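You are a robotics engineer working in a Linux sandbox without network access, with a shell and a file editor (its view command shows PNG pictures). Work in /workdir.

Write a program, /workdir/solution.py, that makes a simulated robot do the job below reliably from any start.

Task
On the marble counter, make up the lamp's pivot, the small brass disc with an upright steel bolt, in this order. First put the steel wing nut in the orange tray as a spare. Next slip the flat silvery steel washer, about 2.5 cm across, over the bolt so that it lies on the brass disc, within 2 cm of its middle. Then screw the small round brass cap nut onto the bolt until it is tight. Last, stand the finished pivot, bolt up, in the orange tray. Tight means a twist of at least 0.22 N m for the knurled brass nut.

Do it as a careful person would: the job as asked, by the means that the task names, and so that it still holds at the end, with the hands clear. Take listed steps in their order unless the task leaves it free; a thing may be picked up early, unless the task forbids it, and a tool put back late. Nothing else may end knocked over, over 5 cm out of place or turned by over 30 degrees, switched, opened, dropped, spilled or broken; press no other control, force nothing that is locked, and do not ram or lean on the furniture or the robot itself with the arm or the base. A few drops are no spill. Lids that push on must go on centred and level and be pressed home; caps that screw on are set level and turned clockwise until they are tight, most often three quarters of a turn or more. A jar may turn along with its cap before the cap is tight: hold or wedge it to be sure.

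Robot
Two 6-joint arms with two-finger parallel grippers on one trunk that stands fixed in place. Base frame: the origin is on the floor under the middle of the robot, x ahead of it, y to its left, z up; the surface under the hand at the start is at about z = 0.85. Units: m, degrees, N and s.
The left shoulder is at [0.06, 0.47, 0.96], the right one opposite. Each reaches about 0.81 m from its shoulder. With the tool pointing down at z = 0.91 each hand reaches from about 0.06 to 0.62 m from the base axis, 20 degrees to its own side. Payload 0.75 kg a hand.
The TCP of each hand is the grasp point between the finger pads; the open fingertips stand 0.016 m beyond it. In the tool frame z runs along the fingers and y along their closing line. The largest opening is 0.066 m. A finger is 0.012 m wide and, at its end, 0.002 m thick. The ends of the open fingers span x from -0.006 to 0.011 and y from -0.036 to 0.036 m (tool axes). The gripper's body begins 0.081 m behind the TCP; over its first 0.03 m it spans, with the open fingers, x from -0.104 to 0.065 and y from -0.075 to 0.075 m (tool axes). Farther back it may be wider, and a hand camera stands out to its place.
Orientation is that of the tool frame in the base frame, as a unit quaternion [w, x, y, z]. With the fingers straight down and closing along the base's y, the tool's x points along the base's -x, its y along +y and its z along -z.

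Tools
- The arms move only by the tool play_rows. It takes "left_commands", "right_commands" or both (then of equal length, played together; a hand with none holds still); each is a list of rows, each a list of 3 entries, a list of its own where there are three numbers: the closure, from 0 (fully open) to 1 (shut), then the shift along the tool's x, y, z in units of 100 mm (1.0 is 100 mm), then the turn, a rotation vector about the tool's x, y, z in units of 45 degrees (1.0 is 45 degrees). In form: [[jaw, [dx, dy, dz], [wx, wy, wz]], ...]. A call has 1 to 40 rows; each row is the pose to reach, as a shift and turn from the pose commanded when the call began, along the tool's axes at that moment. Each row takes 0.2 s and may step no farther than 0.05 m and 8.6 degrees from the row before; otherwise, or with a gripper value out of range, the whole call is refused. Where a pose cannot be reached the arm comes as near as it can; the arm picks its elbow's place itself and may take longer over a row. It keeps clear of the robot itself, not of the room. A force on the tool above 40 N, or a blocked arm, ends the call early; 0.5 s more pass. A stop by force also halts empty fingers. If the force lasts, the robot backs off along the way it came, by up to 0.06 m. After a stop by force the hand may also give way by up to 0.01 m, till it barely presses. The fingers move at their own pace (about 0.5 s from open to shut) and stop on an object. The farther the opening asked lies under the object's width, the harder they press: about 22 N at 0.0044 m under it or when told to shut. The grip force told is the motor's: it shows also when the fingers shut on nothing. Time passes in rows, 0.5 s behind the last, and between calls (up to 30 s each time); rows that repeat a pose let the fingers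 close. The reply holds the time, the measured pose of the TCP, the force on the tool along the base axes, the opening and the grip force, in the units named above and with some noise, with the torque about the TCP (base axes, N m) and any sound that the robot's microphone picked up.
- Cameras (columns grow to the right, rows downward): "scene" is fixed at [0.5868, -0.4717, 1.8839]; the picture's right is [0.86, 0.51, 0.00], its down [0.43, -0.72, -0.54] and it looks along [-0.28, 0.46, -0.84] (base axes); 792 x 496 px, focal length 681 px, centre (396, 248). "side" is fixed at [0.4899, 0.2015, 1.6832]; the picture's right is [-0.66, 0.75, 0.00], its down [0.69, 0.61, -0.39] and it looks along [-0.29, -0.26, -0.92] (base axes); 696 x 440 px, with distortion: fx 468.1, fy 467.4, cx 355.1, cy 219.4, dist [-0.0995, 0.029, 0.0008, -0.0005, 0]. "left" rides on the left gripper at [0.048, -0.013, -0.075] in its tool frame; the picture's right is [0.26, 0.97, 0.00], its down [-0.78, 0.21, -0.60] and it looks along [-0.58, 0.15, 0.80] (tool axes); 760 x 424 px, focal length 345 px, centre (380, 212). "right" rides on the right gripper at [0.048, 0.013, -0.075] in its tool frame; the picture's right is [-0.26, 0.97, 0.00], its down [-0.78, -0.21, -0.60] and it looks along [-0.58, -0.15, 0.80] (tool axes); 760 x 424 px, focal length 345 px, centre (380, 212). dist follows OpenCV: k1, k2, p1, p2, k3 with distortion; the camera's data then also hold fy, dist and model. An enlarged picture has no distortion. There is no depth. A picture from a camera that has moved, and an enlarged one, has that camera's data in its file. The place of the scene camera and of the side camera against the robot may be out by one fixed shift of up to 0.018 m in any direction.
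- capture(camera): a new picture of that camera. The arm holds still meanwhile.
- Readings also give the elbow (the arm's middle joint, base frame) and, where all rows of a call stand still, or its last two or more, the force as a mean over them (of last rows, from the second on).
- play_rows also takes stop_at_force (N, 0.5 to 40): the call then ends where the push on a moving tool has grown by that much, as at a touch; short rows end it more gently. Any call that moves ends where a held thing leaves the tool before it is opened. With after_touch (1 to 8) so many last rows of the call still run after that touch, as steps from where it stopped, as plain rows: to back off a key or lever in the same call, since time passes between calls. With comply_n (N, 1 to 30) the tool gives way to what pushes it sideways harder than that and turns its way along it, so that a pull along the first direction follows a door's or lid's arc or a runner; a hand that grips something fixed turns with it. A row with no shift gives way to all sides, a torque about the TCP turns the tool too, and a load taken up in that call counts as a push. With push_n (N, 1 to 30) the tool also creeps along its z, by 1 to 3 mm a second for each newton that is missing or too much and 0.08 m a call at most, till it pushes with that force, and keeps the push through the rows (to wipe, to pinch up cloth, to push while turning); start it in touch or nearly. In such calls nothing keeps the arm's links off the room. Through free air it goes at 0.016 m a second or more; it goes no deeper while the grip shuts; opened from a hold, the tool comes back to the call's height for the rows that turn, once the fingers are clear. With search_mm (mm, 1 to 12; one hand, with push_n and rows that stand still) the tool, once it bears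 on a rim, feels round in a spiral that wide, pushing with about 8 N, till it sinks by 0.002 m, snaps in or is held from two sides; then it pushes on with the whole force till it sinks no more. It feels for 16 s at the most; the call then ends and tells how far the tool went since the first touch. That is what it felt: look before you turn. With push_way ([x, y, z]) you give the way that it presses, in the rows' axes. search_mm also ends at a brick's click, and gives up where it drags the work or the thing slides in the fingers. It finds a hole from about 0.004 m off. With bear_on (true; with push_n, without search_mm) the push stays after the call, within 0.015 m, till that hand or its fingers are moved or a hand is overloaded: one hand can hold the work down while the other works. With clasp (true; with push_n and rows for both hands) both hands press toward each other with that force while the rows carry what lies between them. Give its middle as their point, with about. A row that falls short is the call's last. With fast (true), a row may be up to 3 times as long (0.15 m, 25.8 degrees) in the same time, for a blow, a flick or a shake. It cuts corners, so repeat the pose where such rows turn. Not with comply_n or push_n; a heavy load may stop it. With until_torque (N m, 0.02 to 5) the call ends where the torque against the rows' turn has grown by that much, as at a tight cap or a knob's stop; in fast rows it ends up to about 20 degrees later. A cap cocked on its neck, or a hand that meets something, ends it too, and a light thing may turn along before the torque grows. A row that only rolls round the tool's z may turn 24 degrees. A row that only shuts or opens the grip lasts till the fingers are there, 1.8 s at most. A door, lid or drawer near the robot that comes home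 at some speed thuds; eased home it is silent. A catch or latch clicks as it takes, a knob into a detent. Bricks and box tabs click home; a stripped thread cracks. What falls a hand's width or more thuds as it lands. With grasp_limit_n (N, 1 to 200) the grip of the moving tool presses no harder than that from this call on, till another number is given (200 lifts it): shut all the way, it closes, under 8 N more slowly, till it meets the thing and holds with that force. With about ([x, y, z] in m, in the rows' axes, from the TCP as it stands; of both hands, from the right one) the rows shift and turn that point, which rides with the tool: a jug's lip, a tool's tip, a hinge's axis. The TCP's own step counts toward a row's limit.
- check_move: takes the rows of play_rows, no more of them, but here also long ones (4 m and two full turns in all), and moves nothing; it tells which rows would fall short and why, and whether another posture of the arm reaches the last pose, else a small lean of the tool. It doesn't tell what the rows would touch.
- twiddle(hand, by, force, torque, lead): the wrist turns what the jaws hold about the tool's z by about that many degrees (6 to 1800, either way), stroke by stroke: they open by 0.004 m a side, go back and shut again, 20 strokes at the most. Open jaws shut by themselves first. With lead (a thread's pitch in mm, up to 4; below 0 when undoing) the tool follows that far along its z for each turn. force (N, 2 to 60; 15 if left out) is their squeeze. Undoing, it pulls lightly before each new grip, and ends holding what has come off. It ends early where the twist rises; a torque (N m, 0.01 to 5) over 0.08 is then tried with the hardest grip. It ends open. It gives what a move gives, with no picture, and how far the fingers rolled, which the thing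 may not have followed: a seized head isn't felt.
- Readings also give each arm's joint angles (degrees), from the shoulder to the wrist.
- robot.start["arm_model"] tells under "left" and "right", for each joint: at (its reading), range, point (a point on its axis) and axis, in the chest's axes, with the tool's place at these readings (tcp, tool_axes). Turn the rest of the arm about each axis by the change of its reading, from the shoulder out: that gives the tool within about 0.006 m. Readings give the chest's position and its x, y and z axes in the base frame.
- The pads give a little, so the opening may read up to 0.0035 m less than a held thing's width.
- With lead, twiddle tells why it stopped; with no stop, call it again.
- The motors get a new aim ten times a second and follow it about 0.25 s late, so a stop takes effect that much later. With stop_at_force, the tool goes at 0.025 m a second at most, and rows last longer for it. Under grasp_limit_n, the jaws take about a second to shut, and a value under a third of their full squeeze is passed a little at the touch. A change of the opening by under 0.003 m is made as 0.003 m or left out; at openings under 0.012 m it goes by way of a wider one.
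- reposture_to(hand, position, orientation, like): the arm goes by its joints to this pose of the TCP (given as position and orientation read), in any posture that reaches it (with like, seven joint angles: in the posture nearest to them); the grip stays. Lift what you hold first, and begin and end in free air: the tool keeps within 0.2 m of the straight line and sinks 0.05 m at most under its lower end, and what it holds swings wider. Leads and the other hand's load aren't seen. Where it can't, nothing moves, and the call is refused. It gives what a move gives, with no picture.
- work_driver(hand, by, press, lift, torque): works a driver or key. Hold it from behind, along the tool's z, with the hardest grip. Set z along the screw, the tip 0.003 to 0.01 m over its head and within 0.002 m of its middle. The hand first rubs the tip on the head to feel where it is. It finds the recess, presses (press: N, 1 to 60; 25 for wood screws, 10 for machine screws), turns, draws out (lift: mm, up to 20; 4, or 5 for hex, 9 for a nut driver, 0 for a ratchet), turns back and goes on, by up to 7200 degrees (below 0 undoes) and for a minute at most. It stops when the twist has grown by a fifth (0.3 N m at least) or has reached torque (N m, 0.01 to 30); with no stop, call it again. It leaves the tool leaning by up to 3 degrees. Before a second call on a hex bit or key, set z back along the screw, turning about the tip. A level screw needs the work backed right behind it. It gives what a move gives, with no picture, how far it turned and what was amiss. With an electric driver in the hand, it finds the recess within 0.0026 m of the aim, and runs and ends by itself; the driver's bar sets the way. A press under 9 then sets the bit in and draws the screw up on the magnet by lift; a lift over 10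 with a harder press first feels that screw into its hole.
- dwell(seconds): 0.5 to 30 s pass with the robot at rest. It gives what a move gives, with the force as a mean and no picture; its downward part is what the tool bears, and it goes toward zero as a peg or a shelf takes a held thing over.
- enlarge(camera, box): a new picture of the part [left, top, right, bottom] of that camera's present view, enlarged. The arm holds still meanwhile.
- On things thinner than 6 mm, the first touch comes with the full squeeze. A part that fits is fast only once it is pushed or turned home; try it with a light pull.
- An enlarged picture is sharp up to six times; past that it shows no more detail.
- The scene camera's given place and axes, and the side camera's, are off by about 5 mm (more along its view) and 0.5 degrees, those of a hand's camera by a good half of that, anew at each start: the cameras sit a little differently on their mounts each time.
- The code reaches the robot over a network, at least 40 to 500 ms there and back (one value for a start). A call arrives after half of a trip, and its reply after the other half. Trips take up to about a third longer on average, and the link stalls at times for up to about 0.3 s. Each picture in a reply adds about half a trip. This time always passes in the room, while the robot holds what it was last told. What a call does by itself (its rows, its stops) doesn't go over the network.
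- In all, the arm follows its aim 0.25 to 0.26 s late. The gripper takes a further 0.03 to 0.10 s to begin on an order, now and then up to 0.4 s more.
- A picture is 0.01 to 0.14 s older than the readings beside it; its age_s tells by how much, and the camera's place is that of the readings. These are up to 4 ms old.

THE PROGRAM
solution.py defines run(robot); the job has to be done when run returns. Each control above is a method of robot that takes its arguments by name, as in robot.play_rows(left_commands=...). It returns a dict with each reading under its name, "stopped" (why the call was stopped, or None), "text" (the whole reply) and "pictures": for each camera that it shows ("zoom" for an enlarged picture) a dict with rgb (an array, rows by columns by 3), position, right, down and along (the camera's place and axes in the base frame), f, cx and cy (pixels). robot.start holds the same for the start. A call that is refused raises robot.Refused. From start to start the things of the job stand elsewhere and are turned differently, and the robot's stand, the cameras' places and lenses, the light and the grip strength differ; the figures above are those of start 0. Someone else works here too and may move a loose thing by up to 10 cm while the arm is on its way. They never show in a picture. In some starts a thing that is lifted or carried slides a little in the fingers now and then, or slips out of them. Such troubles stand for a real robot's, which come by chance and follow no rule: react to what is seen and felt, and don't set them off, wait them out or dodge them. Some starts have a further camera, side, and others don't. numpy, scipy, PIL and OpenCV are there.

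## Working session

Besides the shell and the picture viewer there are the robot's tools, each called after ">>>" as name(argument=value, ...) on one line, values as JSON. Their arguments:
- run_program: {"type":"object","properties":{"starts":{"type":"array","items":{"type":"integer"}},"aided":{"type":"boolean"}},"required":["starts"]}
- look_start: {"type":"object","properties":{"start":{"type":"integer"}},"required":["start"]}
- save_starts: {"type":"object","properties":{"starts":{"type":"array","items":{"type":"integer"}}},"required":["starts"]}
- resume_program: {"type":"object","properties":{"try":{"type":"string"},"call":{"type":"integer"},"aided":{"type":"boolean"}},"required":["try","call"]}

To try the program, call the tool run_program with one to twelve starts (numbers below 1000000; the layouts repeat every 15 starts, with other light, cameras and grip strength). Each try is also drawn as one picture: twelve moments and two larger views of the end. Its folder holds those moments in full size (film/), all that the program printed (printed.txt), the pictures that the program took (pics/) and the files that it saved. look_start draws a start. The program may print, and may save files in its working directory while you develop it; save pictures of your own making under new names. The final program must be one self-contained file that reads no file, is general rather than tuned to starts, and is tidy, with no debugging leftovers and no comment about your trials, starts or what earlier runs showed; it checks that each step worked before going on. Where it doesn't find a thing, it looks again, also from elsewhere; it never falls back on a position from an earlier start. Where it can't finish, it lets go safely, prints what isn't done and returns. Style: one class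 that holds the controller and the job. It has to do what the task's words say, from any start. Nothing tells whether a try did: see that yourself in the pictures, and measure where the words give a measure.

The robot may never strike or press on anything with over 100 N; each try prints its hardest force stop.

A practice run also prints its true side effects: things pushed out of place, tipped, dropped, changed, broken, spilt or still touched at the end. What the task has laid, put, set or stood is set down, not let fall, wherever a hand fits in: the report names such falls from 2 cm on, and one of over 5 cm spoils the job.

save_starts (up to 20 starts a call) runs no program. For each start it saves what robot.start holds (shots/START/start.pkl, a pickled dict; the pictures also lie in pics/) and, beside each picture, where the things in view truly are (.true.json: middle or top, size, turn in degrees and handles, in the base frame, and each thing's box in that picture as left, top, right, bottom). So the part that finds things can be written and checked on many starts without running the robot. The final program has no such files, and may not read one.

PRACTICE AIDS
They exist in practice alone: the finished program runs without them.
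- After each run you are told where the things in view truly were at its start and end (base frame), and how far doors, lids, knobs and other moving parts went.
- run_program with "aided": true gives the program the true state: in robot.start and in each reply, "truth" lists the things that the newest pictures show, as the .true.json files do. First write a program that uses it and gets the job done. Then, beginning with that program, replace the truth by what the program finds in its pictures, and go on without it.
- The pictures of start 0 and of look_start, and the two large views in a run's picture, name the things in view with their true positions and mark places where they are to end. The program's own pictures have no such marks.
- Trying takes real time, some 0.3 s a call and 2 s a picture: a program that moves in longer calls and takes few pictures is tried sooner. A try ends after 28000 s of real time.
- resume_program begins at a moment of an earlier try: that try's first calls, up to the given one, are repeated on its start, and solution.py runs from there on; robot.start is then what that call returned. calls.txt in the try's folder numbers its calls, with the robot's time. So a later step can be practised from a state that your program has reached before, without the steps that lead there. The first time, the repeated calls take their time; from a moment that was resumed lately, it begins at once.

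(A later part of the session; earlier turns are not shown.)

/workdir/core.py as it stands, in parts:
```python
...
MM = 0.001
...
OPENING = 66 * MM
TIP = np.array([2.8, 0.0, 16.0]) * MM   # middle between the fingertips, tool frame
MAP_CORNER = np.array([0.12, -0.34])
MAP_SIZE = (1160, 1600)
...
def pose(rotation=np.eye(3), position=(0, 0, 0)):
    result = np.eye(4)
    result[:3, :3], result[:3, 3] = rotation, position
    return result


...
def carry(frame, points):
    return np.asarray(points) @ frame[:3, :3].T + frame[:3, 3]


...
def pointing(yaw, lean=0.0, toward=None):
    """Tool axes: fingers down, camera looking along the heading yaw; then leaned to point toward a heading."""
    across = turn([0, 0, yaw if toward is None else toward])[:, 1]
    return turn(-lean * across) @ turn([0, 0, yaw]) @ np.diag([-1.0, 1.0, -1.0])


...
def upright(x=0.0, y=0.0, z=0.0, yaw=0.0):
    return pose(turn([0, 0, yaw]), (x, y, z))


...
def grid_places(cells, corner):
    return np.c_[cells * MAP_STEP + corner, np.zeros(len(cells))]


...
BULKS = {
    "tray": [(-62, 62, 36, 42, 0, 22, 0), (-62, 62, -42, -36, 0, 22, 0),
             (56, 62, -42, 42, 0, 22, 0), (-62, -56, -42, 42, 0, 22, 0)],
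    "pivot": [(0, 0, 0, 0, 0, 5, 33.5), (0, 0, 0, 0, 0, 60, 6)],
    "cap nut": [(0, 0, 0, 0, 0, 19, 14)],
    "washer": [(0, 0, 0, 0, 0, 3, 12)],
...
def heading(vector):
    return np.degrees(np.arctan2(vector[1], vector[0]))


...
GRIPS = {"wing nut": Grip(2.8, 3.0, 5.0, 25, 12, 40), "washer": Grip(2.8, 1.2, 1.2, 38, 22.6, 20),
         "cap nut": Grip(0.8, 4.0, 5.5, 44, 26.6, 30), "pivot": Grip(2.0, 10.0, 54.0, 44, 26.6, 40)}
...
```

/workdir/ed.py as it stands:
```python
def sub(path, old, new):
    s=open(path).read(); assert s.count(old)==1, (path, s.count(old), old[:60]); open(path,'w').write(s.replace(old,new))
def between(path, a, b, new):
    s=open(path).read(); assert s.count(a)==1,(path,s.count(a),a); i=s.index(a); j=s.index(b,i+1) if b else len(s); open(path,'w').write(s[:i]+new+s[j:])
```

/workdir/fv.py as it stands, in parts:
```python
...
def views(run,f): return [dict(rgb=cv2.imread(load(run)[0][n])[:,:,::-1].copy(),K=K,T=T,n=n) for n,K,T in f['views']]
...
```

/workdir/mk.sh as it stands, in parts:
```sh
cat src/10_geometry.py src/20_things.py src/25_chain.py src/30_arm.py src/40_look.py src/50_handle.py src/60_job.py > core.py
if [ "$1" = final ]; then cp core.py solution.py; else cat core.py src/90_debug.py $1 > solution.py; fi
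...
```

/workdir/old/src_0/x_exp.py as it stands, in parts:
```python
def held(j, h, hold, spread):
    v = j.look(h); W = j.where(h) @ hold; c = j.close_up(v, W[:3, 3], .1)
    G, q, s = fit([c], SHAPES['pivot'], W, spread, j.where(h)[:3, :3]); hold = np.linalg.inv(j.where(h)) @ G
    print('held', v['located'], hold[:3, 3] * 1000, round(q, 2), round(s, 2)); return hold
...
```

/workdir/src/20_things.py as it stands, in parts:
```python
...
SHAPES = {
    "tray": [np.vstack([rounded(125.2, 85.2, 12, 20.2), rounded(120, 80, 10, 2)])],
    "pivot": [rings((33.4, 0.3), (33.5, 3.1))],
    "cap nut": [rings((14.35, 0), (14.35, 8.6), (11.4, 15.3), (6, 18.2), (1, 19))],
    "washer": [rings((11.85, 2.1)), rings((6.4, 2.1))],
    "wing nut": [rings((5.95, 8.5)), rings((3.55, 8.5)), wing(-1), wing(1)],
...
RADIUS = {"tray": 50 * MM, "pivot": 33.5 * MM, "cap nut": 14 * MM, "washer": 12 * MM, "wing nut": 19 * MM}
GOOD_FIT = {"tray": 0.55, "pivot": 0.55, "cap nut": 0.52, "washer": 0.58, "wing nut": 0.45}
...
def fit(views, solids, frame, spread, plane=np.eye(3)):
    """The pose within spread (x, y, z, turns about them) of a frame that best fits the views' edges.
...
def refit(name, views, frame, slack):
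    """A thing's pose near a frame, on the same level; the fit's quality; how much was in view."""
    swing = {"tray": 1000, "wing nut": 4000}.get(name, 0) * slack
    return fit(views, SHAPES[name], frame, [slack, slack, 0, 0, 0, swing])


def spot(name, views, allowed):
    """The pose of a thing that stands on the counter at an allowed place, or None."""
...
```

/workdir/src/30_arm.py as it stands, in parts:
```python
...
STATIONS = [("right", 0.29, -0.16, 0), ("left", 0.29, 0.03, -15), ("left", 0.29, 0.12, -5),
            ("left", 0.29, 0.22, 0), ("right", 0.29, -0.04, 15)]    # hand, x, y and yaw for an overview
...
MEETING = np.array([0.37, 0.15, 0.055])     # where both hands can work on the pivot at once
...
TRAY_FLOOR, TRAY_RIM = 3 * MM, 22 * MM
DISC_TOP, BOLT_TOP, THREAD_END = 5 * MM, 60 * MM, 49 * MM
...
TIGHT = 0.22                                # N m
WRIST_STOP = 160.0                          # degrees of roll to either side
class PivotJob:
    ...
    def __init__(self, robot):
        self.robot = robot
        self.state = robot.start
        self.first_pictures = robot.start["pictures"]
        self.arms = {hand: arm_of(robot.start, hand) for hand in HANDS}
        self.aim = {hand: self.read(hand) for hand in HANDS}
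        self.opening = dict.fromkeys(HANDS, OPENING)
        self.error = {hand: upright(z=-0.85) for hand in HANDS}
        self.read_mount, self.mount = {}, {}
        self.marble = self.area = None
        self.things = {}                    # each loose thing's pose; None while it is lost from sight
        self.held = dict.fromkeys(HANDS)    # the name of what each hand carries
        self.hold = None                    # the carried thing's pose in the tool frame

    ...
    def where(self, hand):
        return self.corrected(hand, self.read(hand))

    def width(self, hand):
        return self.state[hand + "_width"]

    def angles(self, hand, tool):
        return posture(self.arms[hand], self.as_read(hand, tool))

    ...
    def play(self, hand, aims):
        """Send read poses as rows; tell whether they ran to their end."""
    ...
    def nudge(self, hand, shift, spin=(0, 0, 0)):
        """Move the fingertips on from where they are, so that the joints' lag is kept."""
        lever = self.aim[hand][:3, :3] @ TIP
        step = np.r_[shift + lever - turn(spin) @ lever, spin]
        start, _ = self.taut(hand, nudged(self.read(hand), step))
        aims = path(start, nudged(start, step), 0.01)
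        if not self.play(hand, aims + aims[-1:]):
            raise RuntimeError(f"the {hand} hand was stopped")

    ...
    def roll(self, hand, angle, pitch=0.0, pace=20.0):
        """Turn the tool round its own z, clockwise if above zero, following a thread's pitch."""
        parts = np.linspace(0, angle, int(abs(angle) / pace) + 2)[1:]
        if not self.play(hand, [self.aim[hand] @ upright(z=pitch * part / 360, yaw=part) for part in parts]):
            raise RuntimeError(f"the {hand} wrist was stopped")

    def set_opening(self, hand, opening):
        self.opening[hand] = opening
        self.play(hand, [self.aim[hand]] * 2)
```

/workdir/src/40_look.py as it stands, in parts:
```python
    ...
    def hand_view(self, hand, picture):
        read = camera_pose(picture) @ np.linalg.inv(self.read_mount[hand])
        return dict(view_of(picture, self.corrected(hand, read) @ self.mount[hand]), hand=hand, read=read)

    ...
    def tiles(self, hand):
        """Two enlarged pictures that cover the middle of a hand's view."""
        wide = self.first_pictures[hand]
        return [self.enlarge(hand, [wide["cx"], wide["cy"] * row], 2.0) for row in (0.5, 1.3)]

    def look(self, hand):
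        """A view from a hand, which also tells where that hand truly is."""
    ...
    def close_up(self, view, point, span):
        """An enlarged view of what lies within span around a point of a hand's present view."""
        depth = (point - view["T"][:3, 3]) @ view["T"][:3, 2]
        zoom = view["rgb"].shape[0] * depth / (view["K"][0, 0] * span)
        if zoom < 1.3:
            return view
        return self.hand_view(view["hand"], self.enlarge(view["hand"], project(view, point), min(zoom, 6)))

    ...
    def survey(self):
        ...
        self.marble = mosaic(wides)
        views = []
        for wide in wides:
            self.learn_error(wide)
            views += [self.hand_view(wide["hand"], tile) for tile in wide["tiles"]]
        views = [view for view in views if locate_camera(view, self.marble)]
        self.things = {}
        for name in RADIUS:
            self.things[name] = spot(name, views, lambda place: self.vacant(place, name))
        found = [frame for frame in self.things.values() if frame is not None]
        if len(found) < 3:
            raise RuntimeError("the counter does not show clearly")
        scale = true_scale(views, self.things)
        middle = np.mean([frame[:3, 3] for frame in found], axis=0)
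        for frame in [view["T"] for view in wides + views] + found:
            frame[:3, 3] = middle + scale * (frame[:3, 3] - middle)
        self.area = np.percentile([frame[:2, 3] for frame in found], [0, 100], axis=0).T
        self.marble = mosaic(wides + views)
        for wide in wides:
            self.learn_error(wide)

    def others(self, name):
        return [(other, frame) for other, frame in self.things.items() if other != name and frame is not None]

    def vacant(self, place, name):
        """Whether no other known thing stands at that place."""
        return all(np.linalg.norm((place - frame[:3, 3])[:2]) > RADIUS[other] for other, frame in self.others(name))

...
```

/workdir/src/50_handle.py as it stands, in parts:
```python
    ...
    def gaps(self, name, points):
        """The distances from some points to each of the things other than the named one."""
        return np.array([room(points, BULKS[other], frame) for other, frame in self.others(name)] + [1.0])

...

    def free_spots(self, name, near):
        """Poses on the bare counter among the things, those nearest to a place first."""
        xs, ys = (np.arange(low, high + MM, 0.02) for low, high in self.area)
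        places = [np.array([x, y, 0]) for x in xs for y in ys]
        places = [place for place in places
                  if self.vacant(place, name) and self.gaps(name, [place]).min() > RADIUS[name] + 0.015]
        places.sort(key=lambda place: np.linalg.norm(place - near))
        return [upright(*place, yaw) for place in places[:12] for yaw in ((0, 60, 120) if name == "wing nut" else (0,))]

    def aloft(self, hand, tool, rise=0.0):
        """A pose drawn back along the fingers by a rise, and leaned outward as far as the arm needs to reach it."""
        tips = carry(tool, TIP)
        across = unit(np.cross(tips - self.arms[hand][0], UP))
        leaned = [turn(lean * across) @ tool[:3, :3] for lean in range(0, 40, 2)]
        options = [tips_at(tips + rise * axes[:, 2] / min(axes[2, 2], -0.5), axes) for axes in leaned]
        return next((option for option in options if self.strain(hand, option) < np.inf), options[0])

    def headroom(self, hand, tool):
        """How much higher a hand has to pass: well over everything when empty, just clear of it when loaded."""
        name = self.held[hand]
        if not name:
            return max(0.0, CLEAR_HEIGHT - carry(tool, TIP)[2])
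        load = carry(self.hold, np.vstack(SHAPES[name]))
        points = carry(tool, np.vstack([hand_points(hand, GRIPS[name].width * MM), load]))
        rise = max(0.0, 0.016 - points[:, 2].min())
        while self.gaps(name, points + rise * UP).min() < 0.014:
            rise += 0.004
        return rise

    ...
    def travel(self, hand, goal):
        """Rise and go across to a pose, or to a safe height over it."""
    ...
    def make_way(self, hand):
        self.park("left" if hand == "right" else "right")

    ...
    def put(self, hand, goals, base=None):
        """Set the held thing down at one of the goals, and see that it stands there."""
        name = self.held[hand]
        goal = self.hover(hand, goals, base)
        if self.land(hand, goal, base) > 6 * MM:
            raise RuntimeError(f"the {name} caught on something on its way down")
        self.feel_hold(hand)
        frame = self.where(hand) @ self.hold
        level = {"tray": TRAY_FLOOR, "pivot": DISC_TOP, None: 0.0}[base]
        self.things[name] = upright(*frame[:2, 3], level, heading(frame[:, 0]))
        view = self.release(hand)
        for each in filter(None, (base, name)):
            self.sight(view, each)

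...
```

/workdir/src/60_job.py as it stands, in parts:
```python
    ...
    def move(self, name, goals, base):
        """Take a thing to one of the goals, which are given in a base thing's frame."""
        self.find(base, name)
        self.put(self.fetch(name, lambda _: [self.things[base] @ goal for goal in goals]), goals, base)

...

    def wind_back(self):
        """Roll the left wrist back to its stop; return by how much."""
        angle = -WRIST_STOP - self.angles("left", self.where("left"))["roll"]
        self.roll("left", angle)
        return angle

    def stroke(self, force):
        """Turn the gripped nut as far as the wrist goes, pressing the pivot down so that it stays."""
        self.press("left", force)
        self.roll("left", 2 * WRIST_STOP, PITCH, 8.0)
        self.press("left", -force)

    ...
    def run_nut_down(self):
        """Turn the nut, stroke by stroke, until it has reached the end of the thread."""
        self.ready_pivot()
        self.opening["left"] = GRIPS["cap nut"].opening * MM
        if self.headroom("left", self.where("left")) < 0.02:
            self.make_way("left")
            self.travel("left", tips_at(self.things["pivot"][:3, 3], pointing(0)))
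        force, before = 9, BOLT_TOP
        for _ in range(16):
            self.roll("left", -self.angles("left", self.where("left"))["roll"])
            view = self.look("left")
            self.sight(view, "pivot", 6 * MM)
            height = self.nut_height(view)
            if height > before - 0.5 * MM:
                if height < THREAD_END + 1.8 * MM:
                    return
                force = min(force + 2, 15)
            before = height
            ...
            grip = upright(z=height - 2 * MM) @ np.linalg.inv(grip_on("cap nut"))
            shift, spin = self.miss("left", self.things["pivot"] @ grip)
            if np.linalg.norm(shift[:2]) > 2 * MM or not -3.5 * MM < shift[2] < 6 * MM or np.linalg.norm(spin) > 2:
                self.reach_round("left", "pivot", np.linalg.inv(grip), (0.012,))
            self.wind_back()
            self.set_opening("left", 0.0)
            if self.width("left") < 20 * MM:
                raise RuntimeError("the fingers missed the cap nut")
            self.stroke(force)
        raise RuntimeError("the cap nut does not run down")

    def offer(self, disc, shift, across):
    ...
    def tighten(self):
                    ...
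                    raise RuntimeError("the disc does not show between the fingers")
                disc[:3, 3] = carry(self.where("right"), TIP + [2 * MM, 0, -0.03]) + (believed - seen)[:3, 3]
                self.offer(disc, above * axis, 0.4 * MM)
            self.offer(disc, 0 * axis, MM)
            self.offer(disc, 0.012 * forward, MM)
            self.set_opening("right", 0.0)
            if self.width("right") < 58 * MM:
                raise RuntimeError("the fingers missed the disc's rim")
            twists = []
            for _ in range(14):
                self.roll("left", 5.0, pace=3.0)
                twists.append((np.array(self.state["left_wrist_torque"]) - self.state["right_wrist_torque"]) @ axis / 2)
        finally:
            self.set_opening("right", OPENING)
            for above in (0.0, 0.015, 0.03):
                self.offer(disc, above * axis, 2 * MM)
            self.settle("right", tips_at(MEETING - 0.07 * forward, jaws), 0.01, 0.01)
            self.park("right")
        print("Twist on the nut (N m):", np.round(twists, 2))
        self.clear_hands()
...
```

```bash
cd /workdir && python3 - <<'EOF'
from ed import *
H='src/50_handle.py'; L='src/40_look.py'; J='src/60_job.py'; A='src/30_arm.py'; T='src/20_things.py'
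sub(A,'''        if not self.play(hand, aims + aims[-1:]):
            raise RuntimeError(f"the {hand} hand was stopped")''','''        if not self.play(hand, [start] + aims + aims[-1:]):
            raise RuntimeError(f"the {hand} hand was stopped")''')
sub(A,'''        self.held = dict''','''        self.last_seen = {}                 # where each lost thing was
        self.held = dict''')
sub(L,'''        self.area = np.percentile([frame[:2, 3] for frame in found], [0, 100], axis=0).T
''','''        self.area = cv2.convexHull(np.float32([frame[:2, 3] for frame in found]))
''')
sub(L,'''            self.things[name] = spot(name, views, lambda place: self.vacant(place, name))
        found =''','''            self.things[name] = spot(name, views, functools.partial(self.likely, name))
        found =''')
between(L,'    def vacant(',None,'''    def likely(self, name, place):
        """Whether a thing may be at that place: near where it was, within reach, and apart from the others."""
        near = np.linalg.norm((place - self.last_seen.get(name, place))[:2]) < 0.16
        return near and 0.2 < place[0] < 0.62 and -0.26 < place[1] < 0.34 and all(
            np.linalg.norm((place - frame[:3, 3])[:2]) > 14 * MM for other, frame in self.others(name) if other != "tray")

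    def level(self, name, place):
        """The height of what a thing stands on at that place."""
        heights = [0.0]
        for other, frame in self.others(name):
            x, y, _ = np.abs(carry(np.linalg.inv(frame), place))
            if other == "tray" and x < 56 * MM and y < 36 * MM:
                heights.append(TRAY_FLOOR)
            if other == "pivot" and np.hypot(x, y) < RADIUS["pivot"] and name != "tray":
                heights.append(frame[2, 3] + DISC_TOP)
        return max(heights)

    def lose(self, name, place):
        self.things[name], self.last_seen[name] = None, place

    def inspect(self, view, name, frame, slack):
        """A thing's pose near a frame by a close-up of a hand's present view, or None if it is not there."""
        close = self.close_up(view, frame[:3, 3], 2 * RADIUS[name] + 0.03)
        frame, quality, seen = refit(name, [close], frame, slack)
        return frame if quality > GOOD_FIT[name] - 0.1 or not seen else None

    def seek(self, views, name):
        """Spot a lost thing in a hand's present view and its enlarged parts."""
        frame = spot(name, views, functools.partial(self.likely, name))
        if frame is not None:
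            frame[2, 3] = self.level(name, frame[:3, 3])
            self.things[name] = self.inspect(views[0], name, frame, 5 * MM)

    def find(self, name):
        """If a thing is lost from sight, look for it from one place after another."""
        stations = sorted(STATIONS, key=lambda station: abs(station[2] - self.last_seen.get(name, MEETING)[1]))
        for (ahead, height), (hand, x, y, yaw) in itertools.product([(0, 0.18), (0.08, 0.14), (-0.05, 0.14)], stations):
            if self.things[name] is not None:
                return
            self.make_way(hand)
            self.opening[hand] = OPENING
            self.travel(hand, pose(pointing(yaw, -8), (x + ahead, y, height)))
            self.seek([self.look(hand)] + [self.hand_view(hand, tile) for tile in self.tiles(hand)], name)
        if self.things[name] is None:
            raise RuntimeError(f"the {name} is nowhere to be seen")

    def sight(self, view, name, slack=4 * MM):
        """Correct a thing's pose by a hand's present view, and make sure that it is still there."""
        expected = self.things[name]
        self.things[name] = self.inspect(view, name, expected, slack)
        if self.things[name] is None:
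            self.lose(name, expected[:3, 3])
            self.seek([view], name)
            raise RuntimeError(f"the {name} is not where it was expected")

    def feel_hold(self, hand):
        """Make sure that the fingers have not shut on nothing."""
        name = self.held[hand]
        if name and self.width(hand) < 5 * MM:
            self.held[hand] = None
            self.lose(name, carry(self.where(hand), TIP))
            raise RuntimeError(f"the {name} has slipped from the fingers")

    def sight_hold(self, view):
        """Measure how the carried thing lies in the fingers."""
        hand = view["hand"]
        self.feel_hold(hand)
        name, tool = self.held[hand], self.where(hand)
        pinch = upright(z=GRIPS[name].height * MM)
        solids = [solid - pinch[:3, 3] for solid in SHAPES[name]]
        close = self.close_up(view, (tool @ self.hold)[:3, 3], 2 * RADIUS[name] + 0.03)
        spread = np.array([4 * MM, 0, 6 * MM * (name != "washer"), 0, 15 * (name != "cap nut")])
        fits = [fit([close], solids, tool @ self.hold @ pinch, spread * part, tool[:3, :3]) for part in (0.3, 1)]
        frame = max(fits, key=lambda each: each[1])[0]
        frame, quality, _ = fit([close], solids, frame, spread / 5 + [0, 0.7 * MM, 0, 0, 0], tool[:3, :3])
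        if quality < GOOD_FIT[name] / 2:
            raise RuntimeError(f"the {name} does not sit well in the fingers")
        self.hold = np.linalg.inv(tool) @ frame @ np.linalg.inv(pinch)
''')
between(H,'    def free_spots(','    def aloft(','''    def free_spots(self, name, near):
        """Poses on the bare counter among the things: first those near to a place and far from what is lost."""
        def distance(place):
            return np.linalg.norm(place - near) + 3 * sum(
                max(0.0, 0.15 - np.linalg.norm(place - last)) for other, last in self.last_seen.items()
                if self.things.get(other, 0) is None)

        places = [place for place in grid_places(np.mgrid[0:MAP_SIZE[0]:30, 0:MAP_SIZE[1]:30].reshape(2, -1).T, MAP_CORNER)
                  if cv2.pointPolygonTest(self.area, place[:2], True) > -0.01 and not self.level(name, place)
                  and self.gaps(name, [place]).min() > RADIUS[name] + 0.015]
        return [upright(*place, yaw) for place in sorted(places, key=distance)[:12]
                for yaw in ((0, 60, 120) if name == "wing nut" else (0,))]

''')
sub(H,'''        rise = max(0.0, 0.016 - points[:, 2].min())
''','''        unseen = max([box[5] * MM for other, frame in self.things.items() if frame is None for box in BULKS[other]] + [0])
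        rise = max(0.0, unseen + 0.016 - points[:, 2].min())
''')
sub(H,'''        level = {"tray": TRAY_FLOOR, "pivot": DISC_TOP, None: 0.0}[base]
        self.things[name] = upright(*frame[:2, 3], level, heading(frame[:, 0]))
''','''        self.things[name] = upright(*frame[:2, 3], self.level(name, frame[:3, 3]), heading(frame[:, 0]))
''')
sub(J,'''        self.find(base, name)
''','''        self.find(base)
        self.find(name)
''')
sub(J,'''            self.stroke(force)
        raise''','''            self.stroke(force)
            self.set_opening("left", GRIPS["cap nut"].opening * MM)
        raise''')
sub(J,'''            twists = []
            for _ in range(14):
                self.roll("left", 5.0, pace=3.0)
''','''            twists = [TIGHT / 2]
            while sum(twist > TIGHT / 2 for twist in twists) < 12 and self.wrist_roll() < WRIST_STOP - 12:
                self.roll("left", 5.0 if twists[-1] > TIGHT / 3 else 12.0, pace=3.0)
''')
sub(J,'''    def wind_back(self):''','''    def wrist_roll(self):
        return self.angles("left", self.where("left"))["roll"]

    def wind_back(self):''')
sub(J,'''-WRIST_STOP - self.angles("left", self.where("left"))["roll"]''','-WRIST_STOP - self.wrist_roll()')
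sub(J,'''-self.angles("left", self.where("left"))["roll"])''','-self.wrist_roll())')
EOF
sed -i 's/j.area=np.percentile(.*/j.area=cv2.convexHull(np.float32([f[:2,3] for f in j.things.values() if f is not None]))/' plan_test.py
sh mk.sh && python3 plan_test.py | head -3
```

```text
0: wing l 10 0.0 2.2 (0.2s) | wash l 0 0.0 1.5 (0.2s) | True cap  l 0 0.0 0.0 (0.1s) | pivo l 0 0.0 0.0 (0.0s) | pivo l 10 0.0 0.5 (0.2s) | 12
1: wing r -20 0.6 1.4 (0.2s) | wash l 0 0.0 1.5 (0.2s) | True cap  l 0 0.0 0.0 (0.1s) | pivo l 0 0.0 0.0 (0.0s) | pivo l 20 0.0 0.2 (0.2s) | 12
2: wing r 0 0.0 1.7 (0.1s) | wash l 0 0.0 1.5 (0.2s) | True cap  l 0 0.0 0.0 (0.1s) | pivo l 0 0.0 0.0 (0.0s) | pivo l 40 0.2 0.0 (0.2s) | 12
```

>>> run_program(starts=[4,7,9,11,12,13,14,17,25,21], aided=true)

```text
start 4: the program ran to its end; ended at 1061 s after 717 calls; force stops 0; side effects: none; picture: runs/018_start4/film.png
truly, at the start (base frame, m): wing nut middle [0.291, 0.191, 0.86], turned -35.0 degrees; orange sponge dish middle [0.4, 0.016, 0.861], turned 178.0 degrees; washer middle [0.27, 0.118, 0.851], turned -120.0 degrees; brass pivot disc middle [0.39, 0.142, 0.88], turned 141.0 degrees; orange sponge dish top [0.4, 0.016, 0.853], turned 178.0 degrees; knurled brass nut middle [0.33, 0.25, 0.859], turned -90.0 degrees; plywood offcut middle [0.303, -0.252, 0.856], turned -90.0 degrees; lamp arm middle [0.483, 0.388, 0.882], turned -172.0 degrees; lamp arm middle [0.473, 0.468, 0.882], turned -166.0 degrees; two-pin lamp plug middle [0.599, 0.307, 0.857], turned -90.0 degrees; crumpled clear wrapper middle [0.6, 0.133, 0.854]; brass hub cover middle [0.652, 0.412, 0.913], turned -172.0 degrees; wood block middle [0.666, 0.063, 0.861], turned -90.0 degrees;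 long brown board middle [0.681, 0.3, 0.877], turned -75.0 degrees
truly, at the end (base frame, m): wing nut middle [0.369, 0.012, 0.863], turned -92.0 degrees; orange sponge dish middle [0.401, 0.015, 0.861], turned 178.0 degrees; washer middle [0.416, 0.016, 0.86], turned 54.0 degrees; brass pivot disc middle [0.416, 0.015, 0.884], turned -57.0 degrees; orange sponge dish top [0.401, 0.015, 0.853], turned 178.0 degrees; plywood offcut middle [0.303, -0.252, 0.856], turned -90.0 degrees; lamp arm middle [0.483, 0.388, 0.882], turned -172.0 degrees; lamp arm middle [0.473, 0.468, 0.882], turned -166.0 degrees; white carrier bag middle [0.435, 0.649, 0.877]; two-pin lamp plug middle [0.599, 0.307, 0.857], turned -90.0 degrees; knurled brass nut middle [0.416, 0.015, 0.912], turned 174.0 degrees; brass hub cover middle [0.652, 0.412, 0.913], turned -172.0 degrees
Done: find the things.
Done: put the wing nut in the tray.
Done: slip the washer over the bolt.
Done: start the cap nut on the bolt.
Twist on the nut (N m): [0.11 0.25 0.31 0.21 0.19 0.21 0.38 0.42 0.45 0.4  0.32 0.16 0.24]
Trouble: the pivot is not where it was expected.
Twist on the nut (N m): [0.11 0.22 0.4  0.33 0.29 0.19 0.11 0.17 0.37 0.4  0.3  0.22 0.16]
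Done: screw the cap nut tight.
Done: stand the pivot in the tray.

start 7: the program ran to its end; ended at 1461 s after 991 calls; force stops 1, the hardest at 40 N; side effects: pivot tipped; picture: runs/018_start7/film.png
truly, at the start (base frame, m): wing nut middle [0.286, -0.004, 0.86], turned -164.0 degrees; orange sponge dish middle [0.394, 0.049, 0.861], turned -168.0 degrees; washer middle [0.287, 0.198, 0.851], turned 174.0 degrees; brass pivot disc middle [0.357, 0.166, 0.88], turned -177.0 degrees; orange sponge dish top [0.394, 0.049, 0.853], turned -168.0 degrees; lamp arm middle [0.483, 0.388, 0.882], turned -172.0 degrees; lamp arm middle [0.473, 0.468, 0.882], turned -166.0 degrees; knurled brass nut middle [0.33, 0.25, 0.859], turned -90.0 degrees; plywood offcut middle [0.303, -0.252, 0.856], turned -90.0 degrees; brass hub cover middle [0.652, 0.412, 0.913], turned -172.0 degrees; two-pin lamp plug middle [0.599, 0.307, 0.857], turned -90.0 degrees; mixer tap spout middle [0.729, -0.38, 1.12], turned to 0.0 degrees (shut 0.0, open 60.0); sanding block middle [0.35, -0.791, 0.856], turned -90.0 degrees; white carrier bag middle [0.435, 0.649, 0.877]; long brown board middle [0.681, 0.3, 0.877], turned -75.0 degrees; crumpled clear wrapper middle [0.6, 0.133, 0.854]
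truly, at the end (base frame, m): wing nut middle [0.364, 0.041, 0.864], turned 101.0 degrees; orange sponge dish middle [0.395, 0.048, 0.861], turned -168.0 degrees; washer middle [0.343, 0.21, 0.866], turned 58.0 degrees; brass pivot disc middle [0.352, 0.197, 0.873], turned -140.0 degrees; orange sponge dish top [0.395, 0.048, 0.853], turned -168.0 degrees; plywood offcut middle [0.303, -0.252, 0.856], turned -90.0 degrees; knurled brass nut middle [0.336, 0.218, 0.864], turned -1.0 degrees; lamp arm middle [0.483, 0.388, 0.882], turned -172.0 degrees; lamp arm middle [0.473, 0.468, 0.882], turned -166.0 degrees; white carrier bag middle [0.435, 0.649, 0.877]; two-pin lamp plug middle [0.599, 0.307, 0.857], turned -90.0 degrees; brass hub cover middle [0.652, 0.412, 0.913], turned -172.0 degrees
truly, parts that move: mixer tap spout turns from 0 (shut) to 60 (open) degrees: 0 at the start, 0 to 0 on the way, 0 at the end; left cupboard door turns from 0 (shut) to 100 (open) degrees: 2.2 at the start, 2.2 to 2.2 on the way, 2.2 at the end
Done: find the things.
Done: put the wing nut in the tray.
Done: slip the washer over the bolt.
Done: start the cap nut on the bolt.
Trouble: the pivot has slipped from the fingers.
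Trouble: the pivot is nowhere to be seen.
Trouble: the pivot is nowhere to be seen.
Trouble: the pivot is nowhere to be seen.
Trouble: the pivot is nowhere to be seen.
Trouble: the pivot is nowhere to be seen.
Not done: screw the cap nut tight.
Not done: stand the pivot in the tray.

start 9: the program ran to its end; ended at 1004 s after 727 calls; force stops 0; side effects: none; picture: runs/018_start9/film.png
truly, at the start (base frame, m): wing nut middle [0.275, -0.109, 0.86], turned 11.0 degrees; orange sponge dish middle [0.418, -0.081, 0.861], turned 96.0 degrees; washer middle [0.387, 0.215, 0.851], turned -64.0 degrees; brass pivot disc middle [0.355, 0.101, 0.88], turned -11.0 degrees; orange sponge dish top [0.418, -0.081, 0.853], turned 96.0 degrees; knurled brass nut middle [0.33, 0.2, 0.859], turned -90.0 degrees; lamp arm middle [0.483, 0.338, 0.882], turned -172.0 degrees; lamp arm middle [0.473, 0.418, 0.882], turned -166.0 degrees; plywood offcut middle [0.303, -0.302, 0.856], turned -90.0 degrees; two-pin lamp plug middle [0.599, 0.257, 0.857], turned -90.0 degrees; brass hub cover middle [0.652, 0.362, 0.913], turned -172.0 degrees; crumpled clear wrapper middle [0.6, 0.083, 0.854]; long brown board middle [0.681, 0.25, 0.877], turned -75.0 degrees; white carrier bag middle [0.435, 0.599, 0.877]; wood block middle [0.666, 0.013, 0.861], turned -90.0 degrees
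truly, at the end (base frame, m): wing nut middle [0.421, -0.114, 0.863], turned 7.0 degrees; orange sponge dish middle [0.418, -0.081, 0.861], turned 96.0 degrees; washer middle [0.418, -0.066, 0.86], turned -21.0 degrees; brass pivot disc middle [0.417, -0.066, 0.884], turned 70.0 degrees; orange sponge dish top [0.418, -0.081, 0.853], turned 96.0 degrees; plywood offcut middle [0.303, -0.302, 0.856], turned -90.0 degrees; lamp arm middle [0.473, 0.418, 0.882], turned -166.0 degrees; lamp arm middle [0.483, 0.338, 0.882], turned -172.0 degrees; white carrier bag middle [0.435, 0.599, 0.877]; knurled brass nut middle [0.417, -0.066, 0.912], turned 147.0 degrees; two-pin lamp plug middle [0.599, 0.257, 0.857], turned -90.0 degrees; brass hub cover middle [0.652, 0.362, 0.913], turned -172.0 degrees; heat gun middle [0.422, 0.7, 0.881], turned -98.0 degrees; heat gun cord middle [0.279, 0.433, 0.585]
truly, parts that move: left cupboard door turns from 0 (shut) to 100 (open) degrees: 2.2 at the start, 2.2 to 2.2 on the way, 2.2 at the end
Done: find the things.
Done: put the wing nut in the tray.
Done: slip the washer over the bolt.
Done: start the cap nut on the bolt.
Twist on the nut (N m): [ 0.11 -0.02  0.02  0.03  0.02  0.07  0.04  0.05  0.05  0.07  0.05  0.07  0.06  0.02 -0.02]
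Trouble: the cap nut is not tight yet.
Twist on the nut (N m): [0.11 0.14 0.04 0.28 0.33 0.38 0.31 0.23 0.18 0.11 0.2  0.35 0.31 0.23 0.21]
Done: screw the cap nut tight.
Done: stand the pivot in the tray.

start 11: the program ran to its end; ended at 694 s after 582 calls; force stops 0; side effects: none; picture: runs/018_start11/film.png
truly, at the start (base frame, m): wing nut middle [0.274, 0.145, 0.86], turned -133.0 degrees; orange sponge dish middle [0.361, -0.093, 0.861], turned 9.0 degrees; washer middle [0.315, 0.085, 0.851], turned 63.0 degrees; brass pivot disc middle [0.401, 0.062, 0.88], turned 8.0 degrees; orange sponge dish top [0.361, -0.093, 0.853], turned 9.0 degrees; knurled brass nut middle [0.33, 0.2, 0.859], turned -90.0 degrees; plywood offcut middle [0.303, -0.302, 0.856], turned -90.0 degrees; lamp arm middle [0.483, 0.338, 0.882], turned -172.0 degrees; lamp arm middle [0.473, 0.418, 0.882], turned -166.0 degrees; two-pin lamp plug middle [0.599, 0.256, 0.857], turned -90.0 degrees; crumpled clear wrapper middle [0.6, 0.083, 0.854]; brass hub cover middle [0.652, 0.362, 0.913], turned -172.0 degrees; long brown board middle [0.681, 0.25, 0.877], turned -75.0 degrees; wood block middle [0.666, 0.013, 0.861], turned -90.0 degrees
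truly, at the end (base frame, m): wing nut middle [0.395, -0.083, 0.863], turned -122.0 degrees; orange sponge dish middle [0.362, -0.093, 0.861], turned 9.0 degrees; washer middle [0.347, -0.095, 0.86], turned 130.0 degrees; brass pivot disc middle [0.346, -0.095, 0.884], turned 38.0 degrees; orange sponge dish top [0.362, -0.093, 0.853], turned 9.0 degrees; plywood offcut middle [0.303, -0.302, 0.856], turned -90.0 degrees; lamp arm middle [0.473, 0.418, 0.882], turned -166.0 degrees; lamp arm middle [0.483, 0.338, 0.882], turned -172.0 degrees; knurled brass nut middle [0.346, -0.095, 0.912], turned 97.0 degrees
Done: find the things.
Done: put the wing nut in the tray.
Done: slip the washer over the bolt.
Done: start the cap nut on the bolt.
Twist on the nut (N m): [0.11 0.21 0.23 0.26 0.38 0.37 0.29 0.17 0.13 0.06 0.34 0.29 0.17 0.11 0.16]
Done: screw the cap nut tight.
Done: stand the pivot in the tray.

start 12: the program ran to its end; ended at 730 s after 566 calls; force stops 0; side effects: none; picture: runs/018_start12/film.png
truly, at the start (base frame, m): wing nut middle [0.335, 0.047, 0.86], turned 123.0 degrees; orange sponge dish middle [0.412, -0.104, 0.861], turned -177.0 degrees; washer middle [0.284, 0.095, 0.851], turned 66.0 degrees; brass pivot disc middle [0.36, 0.127, 0.88], turned 122.0 degrees; orange sponge dish top [0.412, -0.104, 0.853], turned -177.0 degrees; knurled brass nut middle [0.33, 0.2, 0.859], turned -90.0 degrees; lamp arm middle [0.483, 0.338, 0.882], turned -172.0 degrees; plywood offcut middle [0.303, -0.302, 0.856], turned -90.0 degrees; lamp arm middle [0.473, 0.418, 0.882], turned -166.0 degrees; two-pin lamp plug middle [0.599, 0.256, 0.857], turned -90.0 degrees; crumpled clear wrapper middle [0.6, 0.083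, 0.854]; brass hub cover middle [0.652, 0.362, 0.913], turned -172.0 degrees; wood block middle [0.666, 0.013, 0.861], turned -90.0 degrees; long brown board middle [0.681, 0.25, 0.877], turned -75.0 degrees
truly, at the end (base frame, m): wing nut middle [0.446, -0.103, 0.863], turned 49.0 degrees; orange sponge dish middle [0.412, -0.105, 0.861], turned -177.0 degrees; washer middle [0.397, -0.107, 0.86], turned 117.0 degrees; brass pivot disc middle [0.397, -0.108, 0.884], turned 164.0 degrees; orange sponge dish top [0.412, -0.105, 0.853], turned -177.0 degrees; plywood offcut middle [0.303, -0.302, 0.856], turned -90.0 degrees; lamp arm middle [0.473, 0.418, 0.882], turned -166.0 degrees; lamp arm middle [0.483, 0.338, 0.882], turned -172.0 degrees; white carrier bag middle [0.435, 0.599, 0.877]; knurled brass nut middle [0.397, -0.108, 0.912], turned 110.0 degrees; two-pin lamp plug middle [0.599, 0.256, 0.857], turned -90.0 degrees; brass hub cover middle [0.652, 0.362, 0.913], turned -172.0 degrees; heat gun middle [0.422, 0.7, 0.881], turned -98.0 degrees; heat gun cord middle [0.279, 0.433, 0.585]
Done: find the things.
Done: put the wing nut in the tray.
Done: slip the washer over the bolt.
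Done: start the cap nut on the bolt.
Twist on the nut (N m): [0.11 0.28 0.38 0.31 0.23 0.16 0.03 0.41 0.31 0.15 0.21 0.19 0.15 0.39]
Done: screw the cap nut tight.
Done: stand the pivot in the tray.

start 13: the program ran to its end; ended at 334 s after 286 calls; force stops 0; side effects: pivot/cap tipped; picture: runs/018_start13/film.png
truly, at the start (base frame, m): wing nut middle [0.27, 0.162, 0.86], turned 109.0 degrees; orange sponge dish middle [0.38, -0.039, 0.861], turned -94.0 degrees; washer middle [0.265, 0.094, 0.851], turned 12.0 degrees; brass pivot disc middle [0.344, 0.123, 0.88], turned -33.0 degrees; orange sponge dish top [0.38, -0.039, 0.853], turned -94.0 degrees; knurled brass nut middle [0.33, 0.25, 0.859], turned -90.0 degrees; lamp arm middle [0.483, 0.388, 0.882], turned -172.0 degrees; plywood offcut middle [0.303, -0.252, 0.856], turned -90.0 degrees; lamp arm middle [0.473, 0.468, 0.882], turned -166.0 degrees; two-pin lamp plug middle [0.599, 0.306, 0.857], turned -90.0 degrees; crumpled clear wrapper middle [0.6, 0.133, 0.854]; brass hub cover middle [0.652, 0.412, 0.913], turned -172.0 degrees; long brown board middle [0.681, 0.3, 0.877], turned -75.0 degrees; wood block middle [0.666, 0.063, 0.861], turned -90.0 degrees
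truly, at the end (base frame, m): wing nut middle [0.385, -0.005, 0.864], turned 131.0 degrees; orange sponge dish middle [0.382, -0.037, 0.861], turned -94.0 degrees; washer middle [0.343, 0.121, 0.856], turned 20.0 degrees; brass pivot disc middle [0.343, 0.12, 0.88], turned -41.0 degrees; orange sponge dish top [0.382, -0.037, 0.853], turned -94.0 degrees; plywood offcut middle [0.303, -0.252, 0.856], turned -90.0 degrees; lamp arm middle [0.483, 0.388, 0.882], turned -172.0 degrees; lamp arm middle [0.473, 0.468, 0.882], turned -166.0 degrees; knurled brass nut middle [0.392, 0.144, 0.862], turned 157.0 degrees; white carrier bag middle [0.435, 0.649, 0.877]; two-pin lamp plug middle [0.599, 0.306, 0.857], turned -90.0 degrees; brass hub cover middle [0.652, 0.412, 0.913], turned -172.0 degrees
Done: find the things.
Done: put the wing nut in the tray.
Done: slip the washer over the bolt.
Done: start the cap nut on the bolt.
Trouble: the cap nut does not show on the bolt.
Trouble: the cap nut does not show on the bolt.
Trouble: the cap nut does not show on the bolt.
Trouble: the cap nut does not show on the bolt.
Trouble: the cap nut does not show on the bolt.
Trouble: the cap nut does not show on the bolt.
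Not done: screw the cap nut tight.
Not done: stand the pivot in the tray.

start 14: the program ran to its end; ended at 776 s after 601 calls; force stops 0; side effects: none; picture: runs/018_start14/film.png
truly, at the start (base frame, m): wing nut middle [0.279, 0.029, 0.86], turned 155.0 degrees; orange sponge dish middle [0.378, -0.043, 0.861], turned 96.0 degrees; washer middle [0.384, 0.055, 0.851], turned -172.0 degrees; brass pivot disc middle [0.435, 0.116, 0.88], turned 62.0 degrees; orange sponge dish top [0.378, -0.043, 0.853], turned 96.0 degrees; knurled brass nut middle [0.33, 0.2, 0.859], turned -90.0 degrees; lamp arm middle [0.483, 0.338, 0.882], turned -172.0 degrees; lamp arm middle [0.473, 0.418, 0.882], turned -166.0 degrees; plywood offcut middle [0.303, -0.302, 0.856], turned -90.0 degrees; two-pin lamp plug middle [0.599, 0.257, 0.857], turned -90.0 degrees; brass hub cover middle [0.652, 0.362, 0.913], turned -172.0 degrees; white carrier bag middle [0.435, 0.599, 0.877]; long brown board middle [0.681, 0.25, 0.877], turned -75.0 degrees; crumpled clear wrapper middle [0.6, 0.083, 0.854]
truly, at the end (base frame, m): wing nut middle [0.384, -0.076, 0.863], turned 6.0 degrees; orange sponge dish middle [0.379, -0.046, 0.861], turned 97.0 degrees; washer middle [0.379, -0.033, 0.86], turned -130.0 degrees; brass pivot disc middle [0.378, -0.034, 0.884], turned 48.0 degrees; orange sponge dish top [0.379, -0.046, 0.853], turned 97.0 degrees; plywood offcut middle [0.303, -0.302, 0.856], turned -90.0 degrees; lamp arm middle [0.473, 0.418, 0.882], turned -166.0 degrees; lamp arm middle [0.483, 0.338, 0.882], turned -172.0 degrees; white carrier bag middle [0.435, 0.599, 0.877]; knurled brass nut middle [0.378, -0.034, 0.912], turned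 27.0 degrees; two-pin lamp plug middle [0.599, 0.257, 0.857], turned -90.0 degrees; brass hub cover middle [0.652, 0.362, 0.913], turned -172.0 degrees; heat gun cord middle [0.279, 0.433, 0.585]
Done: find the things.
Done: put the wing nut in the tray.
Trouble: the pivot is not where it was expected.
Done: slip the washer over the bolt.
Done: start the cap nut on the bolt.
Twist on the nut (N m): [0.11 0.27 0.32 0.4  0.45 0.47 0.39 0.33 0.24 0.18 0.2  0.37 0.48]
Done: screw the cap nut tight.
Done: stand the pivot in the tray.

start 17: the program ran to its end; ended at 1062 s after 732 calls; force stops 0; side effects: none; picture: runs/018_start17/film.png
truly, at the start (base frame, m): wing nut middle [0.328, -0.04, 0.86], turned -89.0 degrees; orange sponge dish middle [0.464, -0.086, 0.861], turned -105.0 degrees; washer middle [0.432, 0.075, 0.851], turned -77.0 degrees; brass pivot disc middle [0.478, 0.142, 0.88], turned -9.0 degrees; orange sponge dish top [0.464, -0.086, 0.853], turned -105.0 degrees; knurled brass nut middle [0.38, 0.15, 0.859], turned -90.0 degrees; lamp arm middle [0.533, 0.288, 0.882], turned -172.0 degrees; lamp arm middle [0.523, 0.368, 0.882], turned -166.0 degrees; plywood offcut middle [0.353, -0.352, 0.856], turned -90.0 degrees; two-pin lamp plug middle [0.649, 0.207, 0.857], turned -90.0 degrees
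truly, at the end (base frame, m): wing nut middle [0.455, -0.116, 0.863], turned 166.0 degrees; orange sponge dish middle [0.465, -0.086, 0.861], turned -105.0 degrees; washer middle [0.473, -0.072, 0.86], turned -35.0 degrees; brass pivot disc middle [0.472, -0.072, 0.884], turned 46.0 degrees; orange sponge dish top [0.465, -0.086, 0.853], turned -105.0 degrees; plywood offcut middle [0.353, -0.352, 0.856], turned -90.0 degrees; lamp arm middle [0.523, 0.368, 0.882], turned -166.0 degrees; white carrier bag middle [0.485, 0.549, 0.877]; lamp arm middle [0.533, 0.288, 0.882], turned -172.0 degrees; knurled brass nut middle [0.472, -0.072, 0.912], turned 132.0 degrees; heat gun middle [0.472, 0.65, 0.881], turned -98.0 degrees; heat gun cord middle [0.329, 0.383, 0.585]
Done: find the things.
Done: put the wing nut in the tray.
Done: slip the washer over the bolt.
Done: start the cap nut on the bolt.
Twist on the nut (N m): [0.11 0.29 0.32 0.4  0.33 0.24 0.17 0.25 0.4  0.45 0.42 0.43 0.2 ]
Trouble: the pivot is not where it was expected.
Twist on the nut (N m): [0.11 0.28 0.41 0.42 0.37 0.3  0.24 0.15 0.35 0.47 0.35 0.32 0.23]
Done: screw the cap nut tight.
Done: stand the pivot in the tray.

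start 25: the program ran to its end; ended at 999 s after 708 calls; force stops 0; side effects: none; picture: runs/018_start25/film.png
truly, at the start (base frame, m): wing nut middle [0.469, 0.02, 0.86], turned -163.0 degrees; orange sponge dish middle [0.362, -0.136, 0.861], turned 95.0 degrees; washer middle [0.327, 0.099, 0.851], turned -135.0 degrees; brass pivot disc middle [0.454, 0.099, 0.88], turned -40.0 degrees; orange sponge dish top [0.362, -0.136, 0.853], turned 95.0 degrees; knurled brass nut middle [0.38, 0.15, 0.859], turned -90.0 degrees; lamp arm middle [0.533, 0.288, 0.882], turned -172.0 degrees; lamp arm middle [0.523, 0.368, 0.882], turned -166.0 degrees; plywood offcut middle [0.353, -0.352, 0.856], turned -90.0 degrees; two-pin lamp plug middle [0.649, 0.206, 0.857], turned -90.0 degrees; brass hub cover middle [0.702, 0.312, 0.913], turned -172.0 degrees; crumpled clear wrapper middle [0.65, 0.033, 0.854]; white carrier bag middle [0.485, 0.549, 0.877]; long brown board middle [0.731, 0.2, 0.877], turned -75.0 degrees
truly, at the end (base frame, m): wing nut middle [0.362, -0.099, 0.863], turned -129.0 degrees; orange sponge dish middle [0.363, -0.135, 0.861], turned 95.0 degrees; washer middle [0.368, -0.145, 0.86], turned -125.0 degrees; brass pivot disc middle [0.368, -0.146, 0.884], turned -45.0 degrees; orange sponge dish top [0.363, -0.135, 0.853], turned 95.0 degrees; plywood offcut middle [0.353, -0.352, 0.856], turned -90.0 degrees; knurled brass nut middle [0.368, -0.146, 0.912], turned 76.0 degrees; lamp arm middle [0.523, 0.368, 0.882], turned -166.0 degrees; white carrier bag middle [0.485, 0.549, 0.877]; lamp arm middle [0.533, 0.288, 0.882], turned -172.0 degrees; heat gun middle [0.472, 0.65, 0.881], turned -98.0 degrees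; short batten middle [0.645, 0.485, 0.861], turned -75.0 degrees; heat gun cord middle [0.329, 0.383, 0.585]
truly, parts that move: left cupboard door turns from 0 (shut) to 100 (open) degrees: 2.2 at the start, 2.2 to 2.2 on the way, 2.2 at the end
Done: find the things.
Done: put the wing nut in the tray.
Done: slip the washer over the bolt.
Done: start the cap nut on the bolt.
Twist on the nut (N m): [0.11 0.04 0.11 0.09 0.06 0.1  0.11 0.08 0.06 0.04 0.08 0.06 0.08 0.09 0.06 0.09 0.07 0.09 0.09 0.1  0.07]
Trouble: the cap nut is not tight yet.
Twist on the nut (N m): [0.11 0.2  0.25 0.32 0.31 0.26 0.23 0.13 0.07 0.3  0.2  0.17 0.12 0.13]
Done: screw the cap nut tight.
Done: stand the pivot in the tray.

start 21: the program ran to its end; ended at 836 s after 600 calls; force stops 0; side effects: none; picture: runs/018_start21/film.png
truly, at the start (base frame, m): wing nut middle [0.3, 0.063, 0.86], turned -13.0 degrees; orange sponge dish middle [0.413, -0.071, 0.861], turned 72.0 degrees; washer middle [0.284, 0.168, 0.851], turned 144.0 degrees; brass pivot disc middle [0.369, 0.126, 0.88], turned -94.0 degrees; orange sponge dish top [0.413, -0.071, 0.853], turned 72.0 degrees; knurled brass nut middle [0.33, 0.2, 0.859], turned -90.0 degrees; lamp arm middle [0.483, 0.338, 0.882], turned -172.0 degrees; plywood offcut middle [0.303, -0.302, 0.856], turned -90.0 degrees; lamp arm middle [0.473, 0.418, 0.882], turned -166.0 degrees; two-pin lamp plug middle [0.599, 0.257, 0.857], turned -90.0 degrees; brass hub cover middle [0.652, 0.362, 0.913], turned -172.0 degrees; crumpled clear wrapper middle [0.6, 0.083, 0.854]; long brown board middle [0.681, 0.25, 0.877], turned -75.0 degrees; white carrier bag middle [0.435, 0.599, 0.877]; wood block middle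 [0.666, 0.013, 0.861], turned -90.0 degrees
truly, at the end (base frame, m): wing nut middle [0.402, -0.103, 0.863], turned -64.0 degrees; orange sponge dish middle [0.413, -0.071, 0.861], turned 72.0 degrees; washer middle [0.422, -0.06, 0.86], turned 131.0 degrees; brass pivot disc middle [0.42, -0.06, 0.884], turned -116.0 degrees; orange sponge dish top [0.413, -0.071, 0.853], turned 72.0 degrees; plywood offcut middle [0.303, -0.302, 0.856], turned -90.0 degrees; lamp arm middle [0.473, 0.418, 0.882], turned -166.0 degrees; lamp arm middle [0.483, 0.338, 0.882], turned -172.0 degrees; white carrier bag middle [0.435, 0.599, 0.877]; knurled brass nut middle [0.42, -0.06, 0.912], turned 67.0 degrees; two-pin lamp plug middle [0.599, 0.257, 0.857], turned -90.0 degrees; brass hub cover middle [0.652, 0.362, 0.913], turned -172.0 degrees; heat gun middle [0.422, 0.7, 0.881], turned -98.0 degrees; heat gun cord middle [0.279, 0.433, 0.585]
Done: find the things.
Done: put the wing nut in the tray.
Done: slip the washer over the bolt.
Done: start the cap nut on the bolt.
Twist on the nut (N m): [0.11 0.11 0.24 0.28 0.39 0.39 0.34 0.29 0.23 0.17 0.11 0.32 0.44]
Done: screw the cap nut tight.
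Done: stand the pivot in the tray.
```

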